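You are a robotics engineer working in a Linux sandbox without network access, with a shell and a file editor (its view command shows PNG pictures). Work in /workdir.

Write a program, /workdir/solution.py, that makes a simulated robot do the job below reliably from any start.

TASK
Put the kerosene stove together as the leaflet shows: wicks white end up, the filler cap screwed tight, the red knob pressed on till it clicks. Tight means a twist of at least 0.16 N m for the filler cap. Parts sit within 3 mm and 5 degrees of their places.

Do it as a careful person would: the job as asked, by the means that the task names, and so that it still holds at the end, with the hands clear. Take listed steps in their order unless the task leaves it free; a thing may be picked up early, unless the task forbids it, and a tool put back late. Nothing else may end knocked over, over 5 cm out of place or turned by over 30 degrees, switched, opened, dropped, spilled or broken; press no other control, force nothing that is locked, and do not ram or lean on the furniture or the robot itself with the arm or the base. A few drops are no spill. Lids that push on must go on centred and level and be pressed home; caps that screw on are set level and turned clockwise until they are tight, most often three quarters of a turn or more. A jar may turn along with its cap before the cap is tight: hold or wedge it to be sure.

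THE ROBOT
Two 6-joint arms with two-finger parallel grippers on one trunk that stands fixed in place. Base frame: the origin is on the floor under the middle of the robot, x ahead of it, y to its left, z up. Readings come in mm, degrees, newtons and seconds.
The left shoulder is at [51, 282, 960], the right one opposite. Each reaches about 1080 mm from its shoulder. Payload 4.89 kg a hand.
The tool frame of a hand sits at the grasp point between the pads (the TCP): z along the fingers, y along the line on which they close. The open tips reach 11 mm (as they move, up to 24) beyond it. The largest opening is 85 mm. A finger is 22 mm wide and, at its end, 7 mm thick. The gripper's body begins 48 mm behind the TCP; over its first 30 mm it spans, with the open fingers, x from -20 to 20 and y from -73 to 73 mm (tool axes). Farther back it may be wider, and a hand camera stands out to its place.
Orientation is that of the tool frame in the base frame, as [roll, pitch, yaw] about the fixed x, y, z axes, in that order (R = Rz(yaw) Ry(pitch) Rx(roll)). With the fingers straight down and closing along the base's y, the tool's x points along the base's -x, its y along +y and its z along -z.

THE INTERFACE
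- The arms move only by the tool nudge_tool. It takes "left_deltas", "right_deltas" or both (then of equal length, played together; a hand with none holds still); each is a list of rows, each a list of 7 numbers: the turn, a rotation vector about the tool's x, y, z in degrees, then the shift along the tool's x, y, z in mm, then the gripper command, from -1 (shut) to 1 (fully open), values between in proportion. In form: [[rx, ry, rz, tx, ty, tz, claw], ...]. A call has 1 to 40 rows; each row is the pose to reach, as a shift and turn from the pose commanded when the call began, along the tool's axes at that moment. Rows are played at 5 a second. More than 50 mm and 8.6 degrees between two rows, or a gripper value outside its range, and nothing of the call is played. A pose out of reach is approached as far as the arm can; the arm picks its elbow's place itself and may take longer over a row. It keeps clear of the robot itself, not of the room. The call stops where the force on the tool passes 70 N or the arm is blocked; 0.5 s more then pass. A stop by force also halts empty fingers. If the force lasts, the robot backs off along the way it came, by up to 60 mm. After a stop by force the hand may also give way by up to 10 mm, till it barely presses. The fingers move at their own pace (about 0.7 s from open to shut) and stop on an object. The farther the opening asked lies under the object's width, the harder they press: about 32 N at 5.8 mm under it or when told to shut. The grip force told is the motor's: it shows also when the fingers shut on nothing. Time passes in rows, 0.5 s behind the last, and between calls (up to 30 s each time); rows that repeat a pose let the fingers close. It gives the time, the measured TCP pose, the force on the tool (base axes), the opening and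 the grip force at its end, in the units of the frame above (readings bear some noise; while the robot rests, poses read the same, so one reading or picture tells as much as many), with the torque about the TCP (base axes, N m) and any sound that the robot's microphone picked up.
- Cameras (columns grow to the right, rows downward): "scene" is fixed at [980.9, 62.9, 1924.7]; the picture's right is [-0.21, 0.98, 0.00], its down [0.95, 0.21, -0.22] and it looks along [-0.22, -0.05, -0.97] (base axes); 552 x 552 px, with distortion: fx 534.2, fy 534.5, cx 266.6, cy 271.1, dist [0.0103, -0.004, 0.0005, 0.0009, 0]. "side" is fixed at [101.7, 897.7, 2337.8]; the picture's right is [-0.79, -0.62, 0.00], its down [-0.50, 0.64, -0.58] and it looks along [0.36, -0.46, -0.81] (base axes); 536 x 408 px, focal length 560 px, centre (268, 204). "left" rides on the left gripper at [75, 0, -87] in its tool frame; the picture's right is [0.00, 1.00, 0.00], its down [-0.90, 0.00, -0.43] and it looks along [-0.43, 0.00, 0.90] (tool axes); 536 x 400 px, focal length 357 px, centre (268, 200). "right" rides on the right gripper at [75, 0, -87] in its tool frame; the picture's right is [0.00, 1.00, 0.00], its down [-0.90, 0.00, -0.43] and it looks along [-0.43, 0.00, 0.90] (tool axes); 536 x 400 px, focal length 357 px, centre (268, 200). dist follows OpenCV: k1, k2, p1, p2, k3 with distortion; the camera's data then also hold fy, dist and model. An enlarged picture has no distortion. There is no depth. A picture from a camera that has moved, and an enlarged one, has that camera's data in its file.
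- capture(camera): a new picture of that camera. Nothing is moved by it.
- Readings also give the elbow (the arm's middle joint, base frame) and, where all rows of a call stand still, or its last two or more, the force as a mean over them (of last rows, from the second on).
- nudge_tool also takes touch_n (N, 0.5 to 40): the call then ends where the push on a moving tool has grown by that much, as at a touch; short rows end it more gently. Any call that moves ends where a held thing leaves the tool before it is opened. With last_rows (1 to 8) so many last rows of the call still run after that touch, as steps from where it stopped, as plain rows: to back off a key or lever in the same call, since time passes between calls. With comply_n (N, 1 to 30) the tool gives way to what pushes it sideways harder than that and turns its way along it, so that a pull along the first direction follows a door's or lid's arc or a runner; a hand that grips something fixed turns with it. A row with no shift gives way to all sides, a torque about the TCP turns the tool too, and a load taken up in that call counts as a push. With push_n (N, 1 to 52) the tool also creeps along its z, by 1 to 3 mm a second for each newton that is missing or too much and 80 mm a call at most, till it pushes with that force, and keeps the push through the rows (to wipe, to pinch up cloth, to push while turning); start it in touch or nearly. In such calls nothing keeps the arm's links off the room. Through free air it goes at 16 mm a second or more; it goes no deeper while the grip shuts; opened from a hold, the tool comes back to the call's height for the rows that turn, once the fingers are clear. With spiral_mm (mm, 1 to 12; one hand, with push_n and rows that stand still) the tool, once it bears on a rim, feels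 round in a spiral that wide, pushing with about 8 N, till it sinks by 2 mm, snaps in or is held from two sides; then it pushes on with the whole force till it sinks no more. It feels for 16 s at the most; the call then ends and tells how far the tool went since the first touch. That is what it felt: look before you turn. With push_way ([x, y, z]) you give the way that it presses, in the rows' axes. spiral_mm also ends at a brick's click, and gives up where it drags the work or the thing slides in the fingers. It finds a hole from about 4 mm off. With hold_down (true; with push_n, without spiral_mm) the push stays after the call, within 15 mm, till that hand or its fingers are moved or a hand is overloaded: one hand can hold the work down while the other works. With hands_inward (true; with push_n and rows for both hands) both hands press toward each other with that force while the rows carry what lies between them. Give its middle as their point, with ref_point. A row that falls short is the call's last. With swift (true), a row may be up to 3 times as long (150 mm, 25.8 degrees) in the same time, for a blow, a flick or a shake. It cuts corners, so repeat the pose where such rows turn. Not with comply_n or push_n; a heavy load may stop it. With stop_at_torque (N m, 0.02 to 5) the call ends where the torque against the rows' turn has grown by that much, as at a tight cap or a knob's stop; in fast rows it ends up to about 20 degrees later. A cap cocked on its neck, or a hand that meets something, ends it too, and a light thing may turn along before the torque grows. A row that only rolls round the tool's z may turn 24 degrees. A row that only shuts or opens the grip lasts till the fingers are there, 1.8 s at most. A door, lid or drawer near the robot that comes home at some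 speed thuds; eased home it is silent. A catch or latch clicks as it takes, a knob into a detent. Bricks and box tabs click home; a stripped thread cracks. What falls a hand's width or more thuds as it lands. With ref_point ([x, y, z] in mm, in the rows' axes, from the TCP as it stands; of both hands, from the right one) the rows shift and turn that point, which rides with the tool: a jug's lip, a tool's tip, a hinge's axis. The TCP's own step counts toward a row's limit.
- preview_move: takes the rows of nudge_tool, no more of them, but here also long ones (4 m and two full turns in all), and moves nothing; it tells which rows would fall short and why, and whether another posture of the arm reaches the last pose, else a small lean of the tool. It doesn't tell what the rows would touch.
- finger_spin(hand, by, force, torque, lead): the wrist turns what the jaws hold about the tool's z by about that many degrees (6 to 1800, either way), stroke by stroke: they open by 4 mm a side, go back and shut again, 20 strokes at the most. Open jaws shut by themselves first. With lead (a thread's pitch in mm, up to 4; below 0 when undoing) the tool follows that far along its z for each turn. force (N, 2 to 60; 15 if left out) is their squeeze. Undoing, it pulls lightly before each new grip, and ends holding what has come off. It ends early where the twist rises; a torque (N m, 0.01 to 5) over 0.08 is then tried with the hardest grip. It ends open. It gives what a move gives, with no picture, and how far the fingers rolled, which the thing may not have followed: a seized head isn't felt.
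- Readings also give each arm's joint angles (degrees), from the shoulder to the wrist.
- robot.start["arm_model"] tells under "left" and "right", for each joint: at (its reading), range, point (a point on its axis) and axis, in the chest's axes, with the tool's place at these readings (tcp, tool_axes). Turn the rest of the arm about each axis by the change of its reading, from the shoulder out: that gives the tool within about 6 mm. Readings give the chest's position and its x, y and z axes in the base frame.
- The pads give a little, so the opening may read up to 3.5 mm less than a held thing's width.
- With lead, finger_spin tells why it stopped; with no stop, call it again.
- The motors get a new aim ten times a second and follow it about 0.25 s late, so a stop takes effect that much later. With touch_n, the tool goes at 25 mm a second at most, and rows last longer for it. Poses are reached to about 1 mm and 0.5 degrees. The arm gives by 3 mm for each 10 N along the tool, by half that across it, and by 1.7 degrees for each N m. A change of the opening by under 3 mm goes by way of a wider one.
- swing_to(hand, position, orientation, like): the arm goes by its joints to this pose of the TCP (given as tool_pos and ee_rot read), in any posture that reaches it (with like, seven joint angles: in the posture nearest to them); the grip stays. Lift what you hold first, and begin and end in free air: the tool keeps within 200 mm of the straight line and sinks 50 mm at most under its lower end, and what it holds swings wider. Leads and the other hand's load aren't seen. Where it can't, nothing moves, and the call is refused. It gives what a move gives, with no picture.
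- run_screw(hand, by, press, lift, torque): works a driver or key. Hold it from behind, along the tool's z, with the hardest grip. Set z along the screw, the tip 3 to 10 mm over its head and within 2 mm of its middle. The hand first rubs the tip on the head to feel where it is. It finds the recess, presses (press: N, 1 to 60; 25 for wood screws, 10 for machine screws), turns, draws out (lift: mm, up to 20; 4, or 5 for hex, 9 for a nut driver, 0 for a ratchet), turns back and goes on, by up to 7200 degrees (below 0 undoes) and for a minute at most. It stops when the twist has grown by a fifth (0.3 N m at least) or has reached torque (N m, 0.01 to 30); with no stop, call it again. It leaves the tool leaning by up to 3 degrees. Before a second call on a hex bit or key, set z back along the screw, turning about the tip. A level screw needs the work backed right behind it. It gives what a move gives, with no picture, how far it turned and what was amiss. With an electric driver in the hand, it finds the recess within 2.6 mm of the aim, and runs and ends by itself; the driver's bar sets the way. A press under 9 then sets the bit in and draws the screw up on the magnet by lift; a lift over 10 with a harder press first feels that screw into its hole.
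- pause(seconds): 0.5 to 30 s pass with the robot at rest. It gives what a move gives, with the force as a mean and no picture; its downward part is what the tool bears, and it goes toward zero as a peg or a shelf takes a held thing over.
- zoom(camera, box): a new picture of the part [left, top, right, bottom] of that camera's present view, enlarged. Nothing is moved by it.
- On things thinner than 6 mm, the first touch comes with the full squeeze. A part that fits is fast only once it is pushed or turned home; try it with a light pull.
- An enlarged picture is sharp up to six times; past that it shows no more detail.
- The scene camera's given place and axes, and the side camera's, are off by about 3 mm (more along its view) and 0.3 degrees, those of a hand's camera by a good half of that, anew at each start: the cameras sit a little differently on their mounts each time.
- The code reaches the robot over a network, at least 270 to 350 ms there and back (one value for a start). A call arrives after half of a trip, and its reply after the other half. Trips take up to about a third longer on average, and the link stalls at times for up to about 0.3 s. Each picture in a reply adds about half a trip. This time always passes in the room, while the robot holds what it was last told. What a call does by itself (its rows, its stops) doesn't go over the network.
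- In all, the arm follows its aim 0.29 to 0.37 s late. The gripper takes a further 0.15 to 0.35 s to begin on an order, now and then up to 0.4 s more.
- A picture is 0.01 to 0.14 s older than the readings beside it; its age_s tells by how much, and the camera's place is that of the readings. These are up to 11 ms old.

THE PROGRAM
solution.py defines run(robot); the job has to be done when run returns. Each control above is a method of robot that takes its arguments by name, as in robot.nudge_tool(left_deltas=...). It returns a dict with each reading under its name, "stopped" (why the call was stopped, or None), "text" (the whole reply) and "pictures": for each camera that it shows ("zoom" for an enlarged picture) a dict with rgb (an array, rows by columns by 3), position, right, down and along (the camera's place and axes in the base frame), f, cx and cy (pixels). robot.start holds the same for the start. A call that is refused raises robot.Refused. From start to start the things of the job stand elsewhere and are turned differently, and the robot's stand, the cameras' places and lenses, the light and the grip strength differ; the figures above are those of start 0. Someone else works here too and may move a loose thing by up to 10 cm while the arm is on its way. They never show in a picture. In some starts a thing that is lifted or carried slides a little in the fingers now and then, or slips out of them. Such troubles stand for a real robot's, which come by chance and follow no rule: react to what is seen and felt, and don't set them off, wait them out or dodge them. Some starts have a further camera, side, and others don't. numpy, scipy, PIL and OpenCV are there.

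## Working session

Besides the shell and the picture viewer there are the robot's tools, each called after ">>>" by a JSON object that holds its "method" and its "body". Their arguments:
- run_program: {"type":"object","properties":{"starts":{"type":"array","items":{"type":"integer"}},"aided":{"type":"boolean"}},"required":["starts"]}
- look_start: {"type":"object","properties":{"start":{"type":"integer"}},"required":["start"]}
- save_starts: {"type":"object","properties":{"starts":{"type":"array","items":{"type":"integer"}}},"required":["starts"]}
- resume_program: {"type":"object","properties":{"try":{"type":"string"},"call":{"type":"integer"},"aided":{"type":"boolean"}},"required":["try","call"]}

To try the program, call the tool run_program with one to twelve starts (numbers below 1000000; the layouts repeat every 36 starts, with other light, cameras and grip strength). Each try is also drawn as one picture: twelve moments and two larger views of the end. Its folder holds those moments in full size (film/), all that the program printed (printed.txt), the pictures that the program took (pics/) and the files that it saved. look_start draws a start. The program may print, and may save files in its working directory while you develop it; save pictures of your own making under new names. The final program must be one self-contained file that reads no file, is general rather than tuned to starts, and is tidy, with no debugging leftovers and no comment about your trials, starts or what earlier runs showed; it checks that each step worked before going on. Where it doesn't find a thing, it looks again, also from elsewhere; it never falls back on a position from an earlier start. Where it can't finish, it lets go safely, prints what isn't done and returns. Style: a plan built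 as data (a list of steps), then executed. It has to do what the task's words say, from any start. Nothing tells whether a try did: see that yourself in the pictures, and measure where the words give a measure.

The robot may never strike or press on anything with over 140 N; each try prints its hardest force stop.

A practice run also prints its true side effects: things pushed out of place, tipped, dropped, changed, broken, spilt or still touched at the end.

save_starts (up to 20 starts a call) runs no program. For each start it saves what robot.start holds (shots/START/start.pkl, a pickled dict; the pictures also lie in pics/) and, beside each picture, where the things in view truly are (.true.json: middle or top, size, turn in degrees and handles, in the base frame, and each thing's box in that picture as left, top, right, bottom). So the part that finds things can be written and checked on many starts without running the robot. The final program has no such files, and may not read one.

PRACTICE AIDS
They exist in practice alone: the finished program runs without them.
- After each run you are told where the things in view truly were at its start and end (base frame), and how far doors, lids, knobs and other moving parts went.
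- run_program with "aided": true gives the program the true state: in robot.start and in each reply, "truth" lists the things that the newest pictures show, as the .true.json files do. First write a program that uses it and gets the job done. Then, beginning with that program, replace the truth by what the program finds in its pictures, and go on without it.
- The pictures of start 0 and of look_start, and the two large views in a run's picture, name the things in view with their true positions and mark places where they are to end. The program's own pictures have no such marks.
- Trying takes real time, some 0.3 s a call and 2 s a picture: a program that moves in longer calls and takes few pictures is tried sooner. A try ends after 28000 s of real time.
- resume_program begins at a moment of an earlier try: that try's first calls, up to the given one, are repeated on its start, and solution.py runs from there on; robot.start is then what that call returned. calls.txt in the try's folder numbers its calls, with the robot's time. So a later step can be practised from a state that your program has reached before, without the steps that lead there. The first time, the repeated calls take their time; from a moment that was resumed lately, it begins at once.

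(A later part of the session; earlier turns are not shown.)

```bash
cd /workdir && cat src/p5_job.py | head -330
```

```text
# -------------------------------------------------------------------------------------- the job

@dataclass(frozen=True, eq=False)
class Seat:
    """Where a part belongs on the tank."""
    kind: Kind
    place: np.ndarray           # of its foot, in the tank's frame
    entry: float                # how much higher its foot meets the seat's edge
    fasten: Callable            # brings it home from there, and tells whether it got there


class Job(Bench):
    TRIES = 12

    def attempt(self, step):
        """Does a step; after each trouble it looks at the table anew and goes on from there."""
        for notes in (self.doubted, *(arm.balked for arm in self.arms)):
            notes.clear()
        for tries in range(self.TRIES):
            try:
                if tries:
                    self.empty_hands()
                    self.survey()
                    self.bring_tank()
                step.action(self, *step.arguments)
                return True
            except (Trouble, Missing, self.robot.Refused) as trouble:
                print(f'{step.title}: {trouble}')
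                if isinstance(trouble, Missing):
                    break
        return False

    def empty_hands(self):
        """Puts what is held back where it came from, or else on a free place."""
        for arm in self.arms:
            thing = arm.load
            if thing is self.tank:
                self.set_down(arm)
            elif thing:
                try:
                    self.put(arm, *thing.source)
                    if thing.astray:
                        arm.balked.append(arm.pose)
                except Trouble:
                    if arm.load:
                        self.lay_down(arm)

    def give_up(self):
        for action in (self.empty_hands, self.clear_hands):
            try:
                action()
            except (Trouble, self.robot.Refused) as trouble:
                print(f'letting go: {trouble}')

    # -- taking things up and putting them down

    def plan_grasp(self, thing, goal, grip, lift, arms=None):
        """The arm, tool pose and tilt that suit both a thing's place and its goal, or None."""
        kind, holds, best = thing.kind, end_holds if grip.endwise else side_holds, (np.inf, None)
        clutter, at_goal = Clutter(self.placed()), Clutter(self.placed(but=thing))
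        for arm in arms or self.arms:
            for tilt, hold in holds(thing, grip):
                cost, frames = 0.3 * abs(tilt) + 0.02 * flat(thing.pose.p - arm.base), equals(kind, thing.pose)
                if cost > best[0]:
                    break
                if kind in RODS and lies(thing.pose):
                    # Both fingers have to be equally high, or one meets the table first.
                    frames = frames[::len(frames) // 2]
                if kind is TANK:
                    carry = goal @ thing.pose.inverse()
                    frames = [frame for frame in frames
                              if clutter.best_tool(arm, [carry @ frame], hold, grip.release, thing, lift)[1]]
                else:
                    above = max(thing.pose.p[2] + lift - goal.p[2], 0)
                    cost += at_goal.best_tool(arm, equals(kind, goal), hold, grip.release, thing, above)[0]
                more, tool = clutter.best_tool(arm, frames, hold, grip.approach, thing, min(lift, 130))
                if cost + more < best[0]:
                    best = cost + more, (arm, tool, tilt)
        return best[1] if best[0] < 130 else None

    def could_grasp(self, thing, pose, goal, grip, level):
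        """Whether a thing could be gripped and lifted to that level if it were in that pose."""
        now, (thing.on, thing.place) = (thing.on, thing.place), (None, pose)
        plan = self.plan_grasp(thing, goal, grip, level - pose.p[2])
        thing.on, thing.place = now
        return plan is not None

    def spare_grips(self, thing, pose):
        """The grips by which a rod that lies in that pose could be lifted."""
        grips, lifted = [replace(thing.kind.grip, tilts=ALL_TILTS), *SPARE_GRIPS[thing.kind]], pose.shifted(60 * UP)
        return [grip for grip in grips if self.could_grasp(thing, pose, lifted, grip, lifted.p[2])]

    def grasp(self, thing, goal, grip, lift):
        """Looks at a thing from above and from close by, then grips it. Gives the arm that holds it."""
        kind = thing.kind
        if thing.astray:
            self.confirm(thing, self.close_views(thing, thing.points()))
        plan = self.plan_grasp(thing, goal, grip, lift)
        if plan is None:
            raise Trouble(f'there is no way to grip the {kind.name}')
        (arm, tool, tilt), axis = plan, thing.pose.R[:, 2]
        if not arm.calibrated:
            self.calibrate(arm)
        hover = (max(kind.height - grip.tips, 0) + 22) * way_off(kind, thing.pose, tool)
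        self.travel(arm, tool.shifted(hover), gap=grip.approach)
        for _ in range(2):
            low = arm.aim.p[2] < tool.p[2] + hover[2] + 10
            view = self.look(arm)
            for each in filter(None, (thing.on, thing)) if low else [thing.on or thing]:
                if self.match(each, [view]).extent(each.pose) > 20 or (low and each is thing):
                    self.confirm(each, [view])
            if thing.pose.R[:, 2] @ axis < 0:
                raise Trouble(f'the {kind.name} is upside down')
            self.check_neighbours(thing, view)
            tool = (self.plan_grasp(thing, goal, replace(grip, tilts=(tilt,)), lift, [arm]) or plan)[1]
            if abs(heading_of(tool) - heading_of(arm.aim)) > 12 or flat(tool.p + hover - arm.aim.p) > 15:
                self.travel(arm, tool.shifted(hover))
            self.descend(arm, tool.shifted(hover))
            if low:
                break
        stopped = arm.move(tool.shifted(hover - 12 * unit(hover)), tool, step=5, touch_n=4)
        if stopped and np.linalg.norm(arm.pose.p - tool.p) > 4:
            arm.balked.append(tool)
            arm.go(tool.shifted(hover), step=12)
            raise Trouble(f'the fingers met something above the {kind.name}')
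        if kind in RODS and lies(thing.pose) and (stopped or arm.rise(-6, step=1, rest=0, touch_n=2)):
            arm.rise(arm.force[2] / 3 + tip_reach(grip.width) - tip_reach(grip.approach))
        seen = arm.pose.inverse() @ thing.pose
        arm.move(gap=0, rest=2)
        if not -2 < arm.opening - grip.width < 3 + 0.05 * abs(tilt):
            arm.move(gap=grip.approach, rest=2)
            arm.go(tool.shifted(hover), step=12)
            raise Trouble(f'the fingers did not close on the {kind.name}')
        pinch = (tool.inverse() @ thing.pose).p[1]
        arm.take(thing, Pose(np.array([seen.p[0], pinch, seen.p[2]]), seen.R), grip)
        return arm

    def draw_out(self, arm):
        """Lifts what was just gripped clear of the hole that it may stand in."""
        if arm.rise(32, step=6, rest=0, touch_n=12):
            thing = arm.load
            arm.rise(arm.force[2] * 0.4)
            self.let_go(arm, *thing.source)
            raise Trouble(f'the {thing.kind.name} is stuck')

    def tool_for(self, arm, pose, lift):
        """The best tool pose that has the held part in that pose."""
        thing = arm.load
        tool = Clutter(self.placed()).best_tool(arm, equals(thing.kind, pose), thing.place.inverse(),
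                                                arm.grip.release, thing, lift)[1]
        if tool is None:
            raise Trouble(f'the place for the {thing.kind.name} is out of reach')
        return tool

    def height_over(self, arm, pose):
        return arm.load.pose.p[2] - pose.p[2]

    def lower(self, arm, pose, force=3.0):
        """Down until the held part bears on something. Tells how high over that pose it is then."""
        if not arm.rise(-self.height_over(arm, pose) - 9, step=1.5, rest=0, touch_n=force):
            raise Trouble(f'the {arm.load.kind.name} meets nothing to stand on')
        return self.height_over(arm, pose)

    def enter(self, arm, pose, rest=2.5):
        """Lowers the held part into or onto its fit, feeling round for it if it stands on the rim."""
        if any(self.lower(arm, pose, 4) < rest for _ in range(2)):
            return True
        arm.move(rest=3, push_n=8, spiral_mm=4, push_way=[float(v) for v in arm.aim.R.T @ -UP])
        return self.lower(arm, pose, 4) < 9

    def let_go(self, arm, on, place):
        """Opens the fingers and draws them off the thing, which is now at that place."""
        thing = arm.release()
        thing.on, thing.place, kind = on, place, thing.kind
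        arm.move(gap=arm.grip.release, rest=2)
        arm.go(arm.aim.shifted((kind.height - arm.grip.tips + 25) * way_off(kind, thing.pose, arm.aim)), step=12)

    def set_down(self, arm):
        """Sets the held thing on the table under it, just as it hangs in the hand."""
        thing = arm.load
        arm.rise(TABLE - thing.points()[:, 2].min() - 12, step=3, rest=0, touch_n=3)
        self.let_go(arm, None, on_table(thing.pose) if thing.pose.lean < 10 else thing.pose)

    def lay_down(self, arm):
        """Leaves the held thing on a free place within easy reach, to be looked for there."""
        thing = arm.load
        foot = np.array([*thing.middle[:2], thing.points()[:, 2].min() - 25])
        places, rooms = self.free_places(thing, thing.pose)
        if not len(places):
            raise Trouble(f'there is no free place for the {thing.kind.name}')
        spares = [arm.spare(arm.aim.shifted(place - foot)) for place in places]
        merits = 3 * np.minimum(spares, 50) + np.minimum(rooms, 50) - 0.2 * flat(places - foot)
        tool = arm.aim.shifted(places[merits.argmax()] - foot)
        self.travel(arm, tool)
        self.descend(arm, tool)
        self.set_down(arm)
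        thing.lost = True

    def put(self, arm, on, place):
        """Carries the held part to a place and leaves it there."""
        thing, pose = arm.load, on.pose @ place if on else place
        tool = self.tool_for(arm, pose, 10).shifted(28 * UP)
        goal = tool @ thing.place
        self.travel(arm, tool)
        if thing.kind.size > 20:
            self.measure(thing, [self.look(arm, thing.points())], needed=0.7)
        self.descend(arm, goal @ thing.place.inverse())
        if on and thing.kind in RODS:
            self.enter(arm, pose)
        else:
            self.lower(arm, pose)
        self.let_go(arm, on, place)

    def free_places(self, thing, pose):
        """The places for a thing that is turned as in that pose, and the room that it has at each.

        If it stands, these are places to which it can be slid.
        """
        kind, start = thing.kind, on_table(thing.pose).p
        places = start + lattice(x=(200, 8), y=(200, 8))[:, :3] * (1 if thing.stands else 2.5)
        spots = places + (pose(line(ORIGIN, 2 * kind.middle, 5)) - pose(kind.middle))[:, None]
        low, high = np.add([[self.edge + 8, -480], [self.edge + WORK_DEPTH, 480]], [[kind.radius], [-kind.radius]])
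        if thing.stands:
            low, high = np.minimum(low, start[:2] - 1), np.maximum(high, start[:2] + 1)
        free = np.all((spots[..., :2] > low) & (spots[..., :2] < high), (0, 2))
        ways = start + np.linspace(0, 1, 12)[:, None, None] * (places - start)
        rooms = [spots[..., 0].min(0) - self.edge - kind.radius]
        for other in (other for other in self.placed(but=thing) if other.on is None):
            rooms.append(other.room(spots).min(0) - kind.radius)
            if thing.stands:
                now = other.room(start) - kind.radius - 1
                free &= (rooms[-1] > min(32, now)) & (other.room(ways) - kind.radius > min(12, now)).all(0)
            else:
                free &= rooms[-1] > 20
        return places[free], np.min(rooms, 0)[free]

    def better_places(self, thing, pose):
        """A few free places for a part that are roomy and easy to reach, the best first."""
        (places, room), base = self.free_places(thing, pose), self.nearest_arm(thing.pose.p).base
        cost = np.maximum(flat(places - base), 880) + 0.3 * flat(places - thing.pose.p) - np.minimum(room, 70)
        chosen = []
        for place in places[np.argsort(cost)]:
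            if len(chosen) < 6 and all(flat(place - other) > 30 for other in chosen):
                chosen.append(place)
        return chosen

    def rearrange(self, thing, suits):
        """Takes a part that is too far, too crowded or lies too awkwardly for its grip to a pose that suits."""
        kind, lift, lying_rod = thing.kind, 10 if thing.stands else 60, thing.kind in RODS and lies(thing.pose)
        grips = self.spare_grips(thing, thing.pose) if lying_rod else [replace(kind.grip, tilts=ALL_TILTS)]
        postures = [standing(ORIGIN, thing.pose.yaw)] if kind not in RODS or thing.stands else []
        if not thing.stands and not kind.symmetry:
            postures += [kind.lying(ORIGIN, heading) for heading in (150, -150, 180, 120, -120, 90, -90)]
        goals = [posture.shifted(place) for posture in postures for place in self.better_places(thing, posture)]
        for goal in chain(filter(suits, goals), goals) if grips else ():
            for grip in grips:
                if self.plan_grasp(thing, goal, grip, lift):
                    arm = self.grasp(thing, goal, grip, lift)
                    arm.go(arm.aim.shifted(10 * UP), step=6, rest=0)
                    self.put(arm, None, goal)
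                    return
        if kind in (OUTER, SHIELD) and thing.stands:
            self.haul(thing)
        elif lying_rod:
            self.drag(thing)
        else:
            raise Trouble(f'there is no way to grip the {kind.name}')

    def strokes_needed(self, thing, stroke):
        """How many such strokes it takes to get a rod to where it can be gripped."""
        for count in range(1, 7):
            later = Thing(thing.kind, thing.pose.shifted(count * stroke))
            room = min(other.room(later.points()).min() for other in self.placed(but=thing) if other.on is None)
            if room < -8 or later.middle[0] < self.edge + 25:
                break
            if self.spare_grips(thing, later.pose):
                return count
        return np.inf

    def drag(self, thing):
        """Draws a rod that lies too near something a little way along its length, under the shut finger tips."""
        kind, arm, clutter, options = thing.kind, self.nearest_arm(thing.middle), Clutter(self.placed()), []
        for way in (polar(length, bearing(thing.pose.R[:, 2])) for length in (30, -30)):
            spot, strokes = thing.middle + kind.size / 3 * unit(way), self.strokes_needed(thing, way)
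            frames = [standing(spot + kind.radius * UP, heading) for heading in range(0, 360, 10)]
            for tilt, offset in ((0, 0), (0, 5), (0, -5), (8, -5), (-8, 5), (14, -5), (-14, 5)):
                hold = Pose(ORIGIN, tool_axes(0, tilt)) @ Pose(-np.array([offset, 0, tip_reach(0)]))
                cost, tool = clutter.best_tool(arm, frames, hold, 0, thing, 40)
                if tool and strokes < np.inf and cost + clutter.crowding(arm, tool.shifted(way), 0, thing) < 200:
                    options.append((cost + abs(tilt) + 200 * strokes, tool, way))
        if not options:
            raise Trouble(f'there is no way to get at the {kind.name}')
        _, tool, way = min(options, key=lambda option: option[0])
        self.travel(arm, tool @ Pose(-30 * UP), gap=1)
        self.descend(arm, tool @ Pose(-30 * UP))
        arm.move(tool @ Pose(4 * UP), step=2, touch_n=2)
        arm.move(arm.aim.shifted(way), step=4, push_n=3)
        arm.go(arm.aim @ Pose(-40 * UP), step=10)
        thing.place = thing.place.shifted(way)
        self.confirm(thing, self.close_views(thing, thing.points()))

    def haul(self, thing):
        """Fetches a far tube by its near wall. The hand leans across it, so it swings up as the fingers shut."""
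        def out_of_reach(goal):
            return Clutter(self.placed()).best_tool(arm, equals(kind, goal), pinch, gap, thing, 10)[0] > 130

        kind, arm, gap = thing.kind, self.nearest_arm(thing.pose.p), 56
        clutter, options = Clutter(self.placed()), []
        for _, pinch in side_holds(thing, replace(kind.grip, tilts=(0,))):
            rim, side = np.array([0, pinch.p[1], kind.height]), np.sign(pinch.p[1])
            for lean, turn in product((25, 35, 45, 52), range(-40, 41, 10)):
                frame = standing(thing.pose.p, bearing(thing.pose.p - arm.base) + 90 * side + turn)
                tool = frame @ moved(pinch, np.array([0, 0, 0, -side * lean, 0, 0]), rim)
                if arm.spare(tool.shifted(40 * UP)) > 3:
                    options.append((lean + clutter.crowding(arm, tool, gap, thing), tool, pinch))
        cost, tool, pinch = min(options, key=lambda option: option[0], default=(np.inf, None, None))
        if cost > 130:
            raise Trouble(f'the {kind.name} is out of reach')
        self.travel(arm, tool.shifted(40 * UP), gap=gap)
        planned = thing.pose.p
        self.confirm(thing, [self.look(arm)])
        self.descend(arm, tool.shifted(thing.pose.p - planned))
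        arm.move(gap=0, rest=2)
        arm.take(thing, pinch.inverse(), kind.grip)
        goals = map(standing, self.better_places(thing, Pose(ORIGIN)))
        thing.source = None, min(goals, key=out_of_reach, default=thing.source[1])
        self.put(arm, *thing.source)
```

```bash
cd /workdir && cat src/p5_job.py | tail -n +331
```

```text
    def bring_tank(self):
        """Moves and turns the tank, if need be, so that both hands reach it well."""
        def strain(places):
            return sum(np.maximum(flat(places - arm.base) - 865, 0) ** 2 for arm in self.arms) ** 0.5

        def neck_reach(pose):
            return min(flat(pose(NECK) - arm.base) for arm in self.arms)

        if not any(arm.calibrated for arm in self.arms):
            self.calibrate(self.nearest_arm(self.tank.pose.p))
        for slides in range(0 if WICK in self.fitted() else 10):
            pose, (places, _) = self.tank.pose, self.free_places(self.tank, self.tank.pose)
            distances = flat(places - pose.p)
            cost = strain(places) + 0.1 * distances
            place = places[cost.argmin()]
            if strain(pose.p) - strain(place) < 20 or strain(pose.p) < 35:
                place = pose.p
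            turn = next((turn for turn in sorted(range(-170, 180, 10), key=abs) if CAP in self.fitted()
                         or neck_reach(standing(place, pose.yaw + turn)) < 880 + 2 * slides), 0)
            if turn == 0 and place is pose.p:
                return
            if turn and flat(place - pose.p) < 30:
                # The fingers can turn it only while it slides.
                place = places[(cost + 10 * np.maximum(50 - distances, 0)).argmin()]
            goals = [standing(place, pose.yaw + np.clip(turn, -most, most)) for most in (40, 20, 0)]
            self.slide_tank(next((goal for goal in goals if self.plan_grasp(self.tank, goal, TANK.grip, 10)),
                                 goals[-1]))

    def slide_tank(self, goal):
        """Slides the tank to another place, taking some of its weight off the table. It may lag in its turn."""
        arm = self.grasp(self.tank, goal, TANK.grip, 10)
        end, turn = goal @ self.tank.pose.inverse() @ arm.aim, wrap(goal.yaw - self.tank.pose.yaw)
        arm.go(arm.aim.shifted(5.5 * UP), step=3)
        arm.go(end.shifted(5.5 * UP), step=8, rest=2)
        arm.go(end, step=3)
        self.let_go(arm, None, goal)
        view = self.look(arm)
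        lags = np.arange(min(-turn, 0) - 8, max(-turn, 0) + 9, 8)
        self.tank.place = self.match(self.tank, [view]).fit_standing(goal, 12, lags)
        self.confirm(self.tank, [view])

    # -- fitting a part

    def hover_heights(self, seat):
        """The heights over its seat at which a held part is lined up."""
        if seat.kind in (OUTER, SHIELD):
            inside = self.seat_pose(seat)(np.vstack([circle(r, 0) for r in (1, 25, seat.kind.radius - 5)]))
            return [Clutter(self.placed()).headroom(inside, 2), seat.entry + 9]
        return [seat.entry + 12]

    def pick(self, seat):
        """Takes up a part for this seat. Gives the arm that holds it."""
        kind, goal = seat.kind, self.seat_pose(seat)
        free = [thing for thing in self.things if thing.kind is kind and thing.seat in (None, seat)]
        # One that fell on the tank is in the way; any other is easier to grip when the rest are gone.
        stock = [thing for thing in free if self.tank.room(thing.middle) < 0] or free
        stock.sort(key=lambda thing: (thing.on is None, thing.pose.p[0] + 0.3 * abs(thing.pose.p[1])))
        level = goal.p[2] + max(self.hover_heights(seat)[0], 50)
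        for _ in range(6):
            for thing in stock:
                if self.plan_grasp(thing, goal, kind.grip, level - thing.pose.p[2]):
                    arm = self.grasp(thing, goal, kind.grip, level - thing.pose.p[2])
                    for each in free:
                        each.seat = seat if each is thing else None
                    self.draw_out(arm)
                    return arm
            self.rearrange(stock[0], lambda pose: self.could_grasp(stock[0], pose, goal, kind.grip, level))
        raise Trouble(f'there is no way to grip the {kind.name}')

    def both_views(self, arm, thing):
        """Pictures of a part and its seat from the working hand and from the side, agreeing on the tank."""
        seat = thing.seat
        points = np.vstack([thing.points(), self.seat_pose(seat)(circle(32, seat.entry))])
        own, side = (self.match(self.tank, [self.look(each, points)]) for each in (arm, self.other(arm)))
        tank = own.refine(self.tank.pose, (1, 1, 0, 0, 0, 0.2), self.tank.pose.p, (1.5, 0.8))
        if own.support(tank) > 0.5:
            self.tank.place = tank
        elif own.extent(tank) > 60:
            self.confirm(self.tank, own.views + side.views)
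        seen = side.refine(self.tank.pose, (1, 1, 0.5, 0, 0, 0), self.tank.pose.p, (1.5, 0.8))
        if side.support(seen) > 0.5:
            side.views[0].told = side.views[0].told.shifted(self.tank.pose.p - seen.p)
        return own.views + side.views

    def tool_over(self, arm, height):
        """The tool pose near the present one that has the held part upright and that high over its seat."""
        thing = arm.load
        frames, hold = equals(thing.kind, self.seat_pose(thing.seat)), thing.place.inverse()
        if thing.kind.symmetry:
            tool = min((frame @ hold for frame in frames), key=lambda tool: -np.trace(tool.R.T @ arm.pose.R))
        else:
            tool = standing(frames[0].p, thing.pose.yaw) @ hold
        return tool.shifted(height * UP)

    def align(self, arm, height):
        """Brings the held part, as the cameras see it, straight over its seat."""
        thing, seat = arm.load, arm.load.seat

        def askew():
            part, goal = thing.pose, self.seat_pose(seat)
            twist = abs(wrap(4 * (part.yaw - goal.yaw))) / 2 if seat.kind.symmetry else 0
            return max(flat(part.p - goal.p), 0.6 * part.lean, twist)

        for _ in range(4):
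            self.confirm(thing, self.both_views(arm, thing))
            error = askew()
            for _ in range(3):
                if askew() > (0.55 if height < seat.entry + 20 else 1.5):
                    arm.correct(self.tool_over(arm, height))
            if error < 3:
                return
        raise Trouble(f'the {thing.kind.name} does not stay still in the hand')

    def rest_on(self, arm, pose):
        return any(self.lower(arm, pose, force) < 2 for force in (3, 2))

    def click_on(self, arm, pose):
        """Presses the knob down its spindle until it snaps. If no snap is heard, a light pull tells."""
        self.lower(arm, pose)
        for _ in range(12):
            if arm.hears('snap', 'click'):
                return True
            if arm.force[2] > 15:
                break
            arm.rise(-2.5, step=2.5, rest=1)
        for _ in range(24):
            if self.height_over(arm, pose) > 1.5:
                break
            if arm.force[2] < -3.5:
                return True
            arm.rise(1.0, step=1.0, rest=2)
        return False

    def screw_on(self, arm, pose):
        """Sets the cap on its neck and turns it until it is tight. A cap that binds early is undone."""
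        if not self.enter(arm, pose, 9):
            return False
        turned, tight = 0.0, False
        while not tight and turned < 2800:
            rolled, tight = arm.spin(720, torque=0.25)
            turned += rolled if tight else 720
        if tight and turned >= 270:
            return True
        if tight:
            arm.spin(-turned - 120)
        arm.move(gap=0, rest=2)
        return False

    def mount(self, arm):
        """Carries the held part to its seat, brings it home there and lets it go."""
        seat = arm.load.seat
        heights = self.hover_heights(seat)
        self.travel(arm, self.tool_for(arm, self.seat_pose(seat), heights[0]).shifted(heights[0] * UP))
        self.watch(self.other(arm))
        for height in heights:
            self.descend(arm, self.tool_over(arm, height))
            self.align(arm, height)
        for _ in range(4):
            if seat.fasten(self, arm, self.seat_pose(seat)):
                self.let_go(arm, self.tank, standing(seat.place))
                return
            arm.rise(heights[-1] - self.height_over(arm, self.seat_pose(seat)), step=4)
            self.align(arm, heights[-1])
        raise Trouble(f'the {seat.kind.name} does not go onto its seat')

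    def sits(self, arm, thing):
        """Whether a part is seen to sit in its place."""
        if not self.measure(thing, self.both_views(arm, thing)):
            return False
        off = np.linalg.norm(thing.place(thing.kind.middle) - thing.kind.middle - thing.seat.place)
        return off < 3 and np.radians(thing.pose.lean) * thing.kind.size < 2.5

    def fit(self, seat):
        """Takes a part, sets it on its seat, and checks that it sits there."""
        for thing in self.things:
            if thing.seat is seat and flat(thing.pose.p - self.seat_pose(seat).p) < 5 and thing.pose.lean < 10:
                arm = self.nearest_arm(thing.pose.p)
                thing.note(thing.pose, self.tank)
                self.travel(arm, arm.viewpoint(thing.pose.p, 170 + seat.kind.height, 0, 10), gap=85)
                self.watch(self.other(arm))
                if self.sits(arm, thing):
                    return
        arm = self.pick(seat)
        thing = arm.load
        self.mount(arm)
        if not self.sits(arm, thing):
            raise Trouble(f'the {seat.kind.name} does not sit right')


@dataclass(frozen=True)
class Step:
    title: str
    action: Callable
    arguments: tuple = ()


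def fitting(title, *seat):
    return Step(title, Job.fit, (Seat(*seat),))


PLAN = [
    Step('find the parts', Job.survey),
    Step('bring the tank within reach', Job.bring_tank),
    Step('calibrate the hand cameras', Job.calibrate_cameras),
    fitting('press the red knob on', KNOB, SPINDLE + 81.2 * UP, 12.3, Job.click_on),
    fitting('screw the filler cap on', CAP, NECK + 79.0 * UP, 10.3, Job.screw_on),
    Step('bring the tank within reach', Job.bring_tank),
    *(fitting(f'put wick {k + 1} in', WICK, hole + 85 * UP, 15.3, Job.enter) for k, hole in enumerate(WICK_HOLES)),
    fitting('set the inner chimney on', INNER, 100.3 * UP, 7.7, Job.rest_on),
    fitting('set the flame spreader on', SPREADER, 167.3 * UP, 8.0, Job.rest_on),
    fitting('set the outer chimney on', OUTER, 85.0 * UP, 15.3, Job.rest_on),
    fitting('set the heat shield on', SHIELD, 75.3 * UP, 10.0, Job.rest_on),
    *(fitting(f'put post {k + 1} in', POST, socket + 75.3 * UP, 30.0, Job.enter) for k, socket in enumerate(SOCKETS)),
    fitting('lay the pan support on', RING, 211.0 * UP, 10.0, Job.rest_on),
    Step('take the hands away', Job.clear_hands),
]


def run(robot):
    job = Job(robot)
    for index, step in enumerate(PLAN):
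        if not job.attempt(step):
            job.give_up()
            print('Not done: ' + '; '.join(rest.title for rest in PLAN[index:]))
            return
    print('The stove is put together.')
```

```bash
cd /workdir && cat src/p3_arm.py
```

```text
# ------------------------------------------------------------------------------------- the arms

CAMERA_MOUNT = Pose(np.array([75.0, 0.0, -87.0]),
                    np.array([[0, 1, 0], [-0.9025, 0, -0.4306], [-0.4306, 0, 0.9025]]).T)
PICTURE = np.array([536.0, 400.0])
FOCAL = 357.4
FELL_SHORT = 'it fell short of its aim'


def tool_axes(heading, tilt=0.0):
    """Fingers down but leaning towards the heading, the camera on the side they lean away from."""
    return rotation(heading * UP) @ rotation([0, -tilt, 0]) @ np.diag([-1.0, 1.0, -1.0])


def heading_of(tool):
    return wrap(bearing(tool.R[:, 1]) - 90)


def between(start, goal, share):
    """A tool pose on the way from one to another; the wrist never takes the way round the back."""
    turn = heading_of(goal) - heading_of(start)
    straight = start.towards(Pose(goal.p, rotation(-turn * UP) @ goal.R), share)
    return Pose(straight.p, rotation(share * turn * UP) @ straight.R)


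def strides(start, goal, step):
    """How many rows it takes from one tool pose to another, at so many mm a row."""
    return max(np.linalg.norm(goal.p - start.p) / step, np.linalg.norm(rotation_vector(start.R.T @ goal.R)) / 7.5)


def zoom_box(pixels, size, limit):
    """The part of a picture to enlarge so that it shows these pixels; None if that gains little."""
    low, high = np.clip([pixels.min(0) - 10, pixels.max(0) + 10], 0, size)
    zoom = min(limit, (size / np.maximum(high - low, 1)).min())
    corner = np.clip((low + high - size / zoom) / 2, 0, size - size / zoom)
    return [int(v) for v in (*corner, *(corner + size / zoom))] if zoom > 1.2 else None


def photograph(robot, camera, box=None):
    if box:
        return robot.zoom(camera=camera, box=box)['pictures']['zoom']
    return robot.capture(camera=camera)['pictures'][camera]


def tip_reach(gap):
    """How far the finger tips stand out beyond the tool's grasp point."""
    return float(np.interp(gap, [30, 56, 85], [24, 20, 11]))


def hand_bodies(gap):
    """The hand as convex bodies in its own frame: two pads, two links, the palm, then the rest."""
    half, tip = gap / 2, tip_reach(gap)
    pad = [(half, tip), (half + 7, tip), (half + 7, tip - 6), (half + 14, tip - 13),
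           (half + 14, tip - 39), (half, tip - 39)]
    link = [(half + 3, tip - 39), (half + 14, tip - 36), (half + 30, tip - 46),
            (max(63, half + 31), -68), (35, -80), (8, -60)]

    def box(y, low, high):
        return [(-y, low), (y, low), (y, high), (-y, high)]

    sections = [(np.multiply(shape, (side, 1)), (-width, width))
                for shape, width in ((pad, 11), (link, 19)) for side in (1, -1)]
    sections += [(box(30, -80, -48), (-20, 20)), (box(38, -300, -78), (-38, 38)),
                 (box(16, -120, -80), (66, 101)), (box(12, -126, -100), (38, 66)),
                 (box(20, -124, -82), (-54, -28))]
    return [np.array([[(x, y, z) for y, z in shape] for x in xs], float) for shape, xs in sections]


@lru_cache(maxsize=None)
def hand_points(gap):
    """Points on the hand's surface: those of the pads, and all the others."""
    clouds = []
    for near, far in hand_bodies(gap):
        rim = np.vstack([np.linspace(a, b, int(np.linalg.norm(b - a) / 9) + 1, False)
                         for a, b in zip(near, np.roll(near, 1, 0))])
        depth = far[0] - near[0]
        clouds.append(np.vstack([rim + share * depth for share in np.linspace(0, 1, 4)]))
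    return np.vstack(clouds[:2]), np.vstack(clouds[2:])


class Arm:
    """One arm: where it is, where it was told to be, and what it holds."""

    def __init__(self, robot, name):
        self.robot, self.name, self.side = robot, name, 1 if name == 'left' else -1
        self.base, self.side_room = np.array([60.0, 420.0 * self.side, 960.0]), SIDE_ROOM
        self.read(robot.start)
        self.aim, self.gap = self.pose, min(self.opening, 85.0)
        self.biases, self.bias = [], np.zeros(3)
        self.mount_error, self.calibrated = Pose(ORIGIN), False
        self.load, self.grip, self.reply = None, None, None
        self.balked = []        # tool poses at which the empty hand was stopped, or a grasp came to nothing

    def read(self, reply):
        angles = reply[f'{self.name}_ee_rot']
        self.pose = Pose(np.array(reply[f'{self.name}_tool_pos'], float),
                         Rotation.from_euler('xyz', angles, degrees=True).as_matrix())
        self.force = np.array(reply[f'{self.name}_force'], float)
        self.opening = float(reply[f'{self.name}_finger_gap'])
        return reply

    def wrist(self, tool):
        """For a tool pose: the heading of the arm's plane, and where the two wrist joints lie."""
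        outer = tool([0, 0, -242])
        offset = np.degrees(np.arcsin(min(134 / flat(outer - self.base), 1)))
        heading = bearing(outer - self.base) + self.side * offset
        return heading, outer - 100 * unit(np.cross(tool.R[:, 2], polar(1.0, heading + 90))), outer

    def spare(self, tool):
        """How much of its reach the arm has left with that tool pose."""
        heading, inner, _ = self.wrist(tool)
        return 817 - np.hypot((inner - self.base) @ polar(1.0, heading), inner[2] - self.base[2])

    def twist(self, tool):
        """How far the last joint is turned from its middle with that tool pose."""
        heading, inner, outer = self.wrist(tool)
        joint = np.degrees(np.arccos(np.clip(unit(inner - outer) @ tool.R[:, 0], -1, 1)))
        return max(joint, abs(heading_of(tool) - heading))

    def wrist_points(self, tool):
        """Points on the underside of the wrist."""
        heading, inner, outer = self.wrist(tool)
        underside = np.vstack([circle(15, -55)[::5], circle(50, -30)[::4]])
        joints = (outer, *(inner + polar(out * self.side, heading + 90) for out in (0, 90, 175)))
        return np.vstack([joint + underside for joint in joints])

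    def overhang(self, tool):
        """How far hand and wrist stand out beyond the room to their side with that tool pose."""
        points = np.vstack([tool(hand_points(85)[1][::7]), self.wrist_points(tool)])
        return (self.side * points[:, 1]).max() - self.side_room

    def balks_near(self, tool):
        """How often much the same tool pose has led nowhere."""
        return sum(flat(tool.p - pose.p) < 50 and np.trace(tool.R.T @ pose.R) > 2.85 for pose in self.balked)

    def drawn_in(self, tool):
        return tool.shifted([0, -self.side * max(self.overhang(tool), 0), 0])

    def raised(self, tool, level):
        """The tool pose lifted to that level, or as near to it as the arm reaches."""
        lifts = np.linspace(max(level - tool.p[2], 0), 0, 16)
        return tool.shifted(next((z for z in lifts if self.spare(tool.shifted(z * UP)) > 5), 0) * UP)

    def move(self, *poses, gap=None, step=35.0, rest=1, **guards):
        """Goes through the poses in straight lines. Tells why it stopped early, if it did."""
        self.gap = self.gap if gap is None else gap
        path, setbacks = [self.aim], 0
        for pose in poses:
            start = path[-1]
            count = int(np.ceil(strides(start, pose, step)))
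            path += [start.towards(pose, (k + 1) / count) for k in range(count)]
        path = path[1:] + [path[-1]] * max(rest, len(path) == 1)
        while path:
            stopped = self.play(path[:40], guards)
            if not stopped:
                path = path[40:]
            elif setbacks < 2 and ('left the tool' in stopped or stopped == FELL_SHORT):
                # Word of a slip may come a call late, and a hand that fell short may yet get there.
                path, setbacks = path[np.argmin([strides(self.aim, pose, step) for pose in path]):], setbacks + 1
            else:
                return stopped
        return None

    def play(self, path, guards):
        steps = [self.aim.inverse() @ pose for pose in path]
        rows = [[*map(float, rotation_vector(step.R)), *map(float, step.p), self.gap / 42.5 - 1]
                for step in steps]
        self.reply = self.read(self.robot.nudge_tool(**{f'{self.name}_deltas': rows}, **guards))
        travelled, stopped = np.linalg.norm(path[-1].p - self.aim.p), self.reply['stopped']
        if not stopped and 'push_n' not in guards and flat(self.pose.p - path[-1].p) > 8:
            stopped, self.aim = FELL_SHORT, self.pose
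        elif stopped and list(guards) == ['touch_n'] and 'left the tool' not in stopped:
            way = path[-1].p - self.aim.p
            share = np.clip((self.pose.p - self.aim.p) @ way / max(way @ way, 1e-6), 0, 1)
            self.aim = self.aim.towards(path[-1], share)
        elif stopped or 'push_n' in guards:
            self.aim = self.pose
        elif travelled > 20 and np.linalg.norm(self.force) < 1.8:
            self.aim = path[-1].towards(self.pose, 0.3)
        else:
            self.aim = path[-1]
        if self.load and self.opening < 0.5 * self.grip.width:
            thing = self.release()
            thing.lost = True
            raise Trouble(f'the {thing.kind.name} slipped out of the fingers')
        return stopped

    def take(self, thing, place, grip):
        """Notes that a thing is now in the hand, at that place."""
        self.load, self.grip, thing.source = thing, grip, (thing.on, thing.place)
        thing.on, thing.place = self, place

    def release(self):
        """Notes that the load is no longer in the hand."""
        thing, self.load = self.load, None
        thing.note(thing.pose, None)
        return thing

    def go(self, *poses, **options):
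        """Moves where nothing is expected to be in the way."""
        stopped = self.move(*poses, **options)
        if stopped:
            if not self.load:
                self.balked.append(poses[-1])
            raise Trouble(f'the {self.name} hand was stopped on its way: {stopped}')

    def rise(self, by, **options):
        return self.move(self.aim.shifted(by * UP), **options)

    def spin(self, by, **options):
        """Turns what is held along a thread. Tells how far, and whether the torque asked for was reached."""
        lead = 1.5 if by > 0 else -1.5
        self.reply = self.read(self.robot.finger_spin(hand=self.name, by=by, force=20, lead=lead, **options))
        self.aim, self.gap = self.pose, self.opening
        rolled = re.search(r'rolled: (-?[\d.]+)', self.reply['text'])
        return float(rolled[1]) if rolled else by, 'torque asked' in self.reply['text']

    def hears(self, *sounds):
        return any(sound in self.reply['text'] for sound in sounds)

    def correct(self, target):
        """Moves by as much as the tool is off the target, whatever its load makes it sag."""
        turn = target.R @ self.pose.R.T
        self.go(Pose(self.aim.p + target.p - self.pose.p, turn @ self.aim.R), step=8)

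    def look(self, points=None):
        """A picture from the hand's camera, enlarged to these points if any are given."""
        box = None
        if points is not None:
            local = (self.pose @ CAMERA_MOUNT).inverse()(points)
            box = zoom_box(PICTURE / 2 + FOCAL * local[:, :2] / np.maximum(local[:, 2:], 30), PICTURE, 4)
        view = View(photograph(self.robot, self.name, box), self)
        if not self.calibrated:
            self.biases.append(view.told.p - self.pose(CAMERA_MOUNT.p))
            self.bias = np.mean(self.biases, 0)
        self.pose = view.told.shifted(-self.bias) @ CAMERA_MOUNT.inverse()
        view.hide(self.bodies()[:5])
        return view

    def bodies(self):
        return [self.pose(body.reshape(-1, 3)) for body in hand_bodies(self.opening)]

    def viewpoint(self, point, distance, offset, tilt):
        """The tool pose that faces the camera to a point, as nearly from that side and lean as it can."""
        options = []
        for turn in range(-80, 81, 5):
            for lean in range(tilt, 51, 5):
                axes = tool_axes(bearing(point - self.base) + turn, lean)
                tool = Pose(point - axes @ CAMERA_MOUNT([0, 0, distance]), axes)
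                lack = max(15 - self.spare(tool), 0) + max(self.overhang(tool), 0)
                options.append((10 * lack + abs(turn - offset) + 1.2 * (lean - tilt), tool))
        return min(options, key=lambda option: option[0])[1]

    def parking(self):
        return Pose(np.array([400.0, 330.0 * self.side, 1040.0]), tool_axes(0))


# ------------------------------------------------------------------------------ planning a grasp

def end_holds(thing, grip):
    """Tool poses, in the frame of a lying rod, that hold it by its ends with the pads off the table."""
    for tilt, offset, side in product(grip.tilts, (0, 5, -5, 8, -8), (90, -90)):
        axes = rotation([0, 90, 0]) @ tool_axes(side, tilt)
        depth = 0.8 * thing.kind.radius + offset * axes[0, 0] - 11 * abs(axes[0, 0])
        yield tilt, Pose(thing.kind.middle + axes @ [offset, 0, depth - tip_reach(grip.width)], axes)


def side_holds(thing, grip):
    """Tool poses, in the part's frame, that hold it. A part that is upside down is held by its foot."""
    kind = thing.kind
    end = kind.reversed(Pose(ORIGIN)) if thing.pose.lean > 135 else Pose(ORIGIN)
    for tilt in grip.tilts:
        sine, cosine = np.sin(np.radians(abs(tilt))), np.cos(np.radians(tilt))
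        ahead, height = grip.ahead, max(grip.tips, grip.floor + 1 + 11 * sine)
        if grip.aside:
            # A wall is pinched only so deep that the links behind the pads pass over its rim.
            depth = min(kind.height - height, 42 * cosine - 20 * sine - 3)
            if depth < 3:
                continue
            ahead, height = (depth + 11 * sine) * sine / cosine / 2, kind.height - depth
        elif lies(thing.pose):
            # The corners of the pads stay above what it lies on.
            ahead = min(8, 0.8 * kind.radius - 11 * cosine)
        elif height > grip.tips:
            # A low part is gripped near the lower corner of the pads.
            ahead = max(ahead, 11 * sine * cosine)
        axes = tool_axes(0, tilt)
        for aside in {grip.aside, -grip.aside}:
            tips = np.array([ahead if tilt >= 0 else -ahead, aside, height])
            yield tilt, end @ Pose(tips - tip_reach(grip.width) * axes[:, 2], axes)


def lies(pose):
    return pose.lean > 70


def way_off(kind, pose, tool):
    """The direction in which the fingers come off a part in that pose."""
    axis = pose.R[:, 2] if pose.R[:, 2] @ tool.R[:, 2] < 0.3 else -pose.R[:, 2]
    return UP if axis[2] > 0.94 or (kind in RODS and lies(pose)) else unit(UP + axis)


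def equals(kind, pose):
    """The poses of a part that differ only by a turn that does not matter to a grip or a seat."""
    first = bearing(pose.R[2]) if pose.lean > 10 and not kind.symmetry else 0
    return [pose @ standing(ORIGIN, first + yaw) for yaw in range(0, 360, 90 if kind is RING else 10)]


class Clutter:
    """What the hand has to keep clear of."""

    def __init__(self, things):
        self.solids = [(thing, thing.pose, solid, solid.summit(thing.pose))
                       for thing in things for solid in thing.kind.solids]

    def crowding(self, arm, tool, gap, target):
        """A cost for all that the hand comes near to. Only the pads may be at the target or graze a thing."""
        pads, others = (tool(points) for points in hand_points(gap))
        others = np.vstack([others, arm.wrist_points(tool)])
        rooms = [(3 * (others[:, 2].min() - TABLE), 0), (-arm.overhang(tool), 0)]
        for thing, pose, solid, top in self.solids:
            for points, least in [(others, 0), (pads, -4)][:1 if thing is target else 2]:
                points = points[points[:, 2] < top + 4]
                if len(points):
                    rooms.append((solid.clearance(pose.inverse()(points)).min(), least))
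        rooms, least = np.array(rooms).T
        costs = 1.5 * np.maximum(10 - rooms, 0) + 40 * (rooms < 1) + 200 * (rooms < least)
        return costs.sum() + 10 * max(TABLE - 3 - pads[:, 2].min(), 0)

    def headroom(self, points, margin):
        """How far these points have to rise to pass over everything within the margin."""
        needs = [TABLE + 12 - points[:, 2].min()]
        for _, pose, solid, top in self.solids:
            low = points[points[:, 2] < top + 150]
            over = low[solid.beside(low, pose) < margin]
            if len(over):
                needs.append(top + 14 - over[:, 2].min())
        return max(needs)

    def best_tool(self, arm, frames, hold, gap, target, lift):
        """Of these equal poses of a part, the one that the arm holds best: (cost, tool pose)."""
        options = []
        for frame in frames:
            tool = frame @ hold
            if tool.lean > 118 and abs(heading_of(tool)) < 165:
                spare = min(arm.spare(tool.shifted(by)) for by in (ORIGIN, lift * UP, -40 * tool.R[:, 2]))
                twist = arm.twist(tool)
                if spare > 3 and twist < 150:
                    cost = 0.08 * twist + 0.3 * max(twist - 60, 0) + 0.4 * max(25 - spare, 0)
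                    cost += 300 * max(abs(tool.R[2, 1]) - 0.09, 0) + 60 * arm.balks_near(tool)
                    options.append((cost, tool, way_off(target.kind, frame, tool)))
        best = (np.inf, None)
        for cost, tool, way in sorted(options, key=lambda option: option[0]):
            if cost < best[0]:
                stations = [tool] if way is UP else [tool, tool.shifted(45 * way)]
                cost += max(self.crowding(arm, station, gap, target) for station in stations)
                best = min(best, (cost, tool), key=lambda option: option[0])
        return best
```

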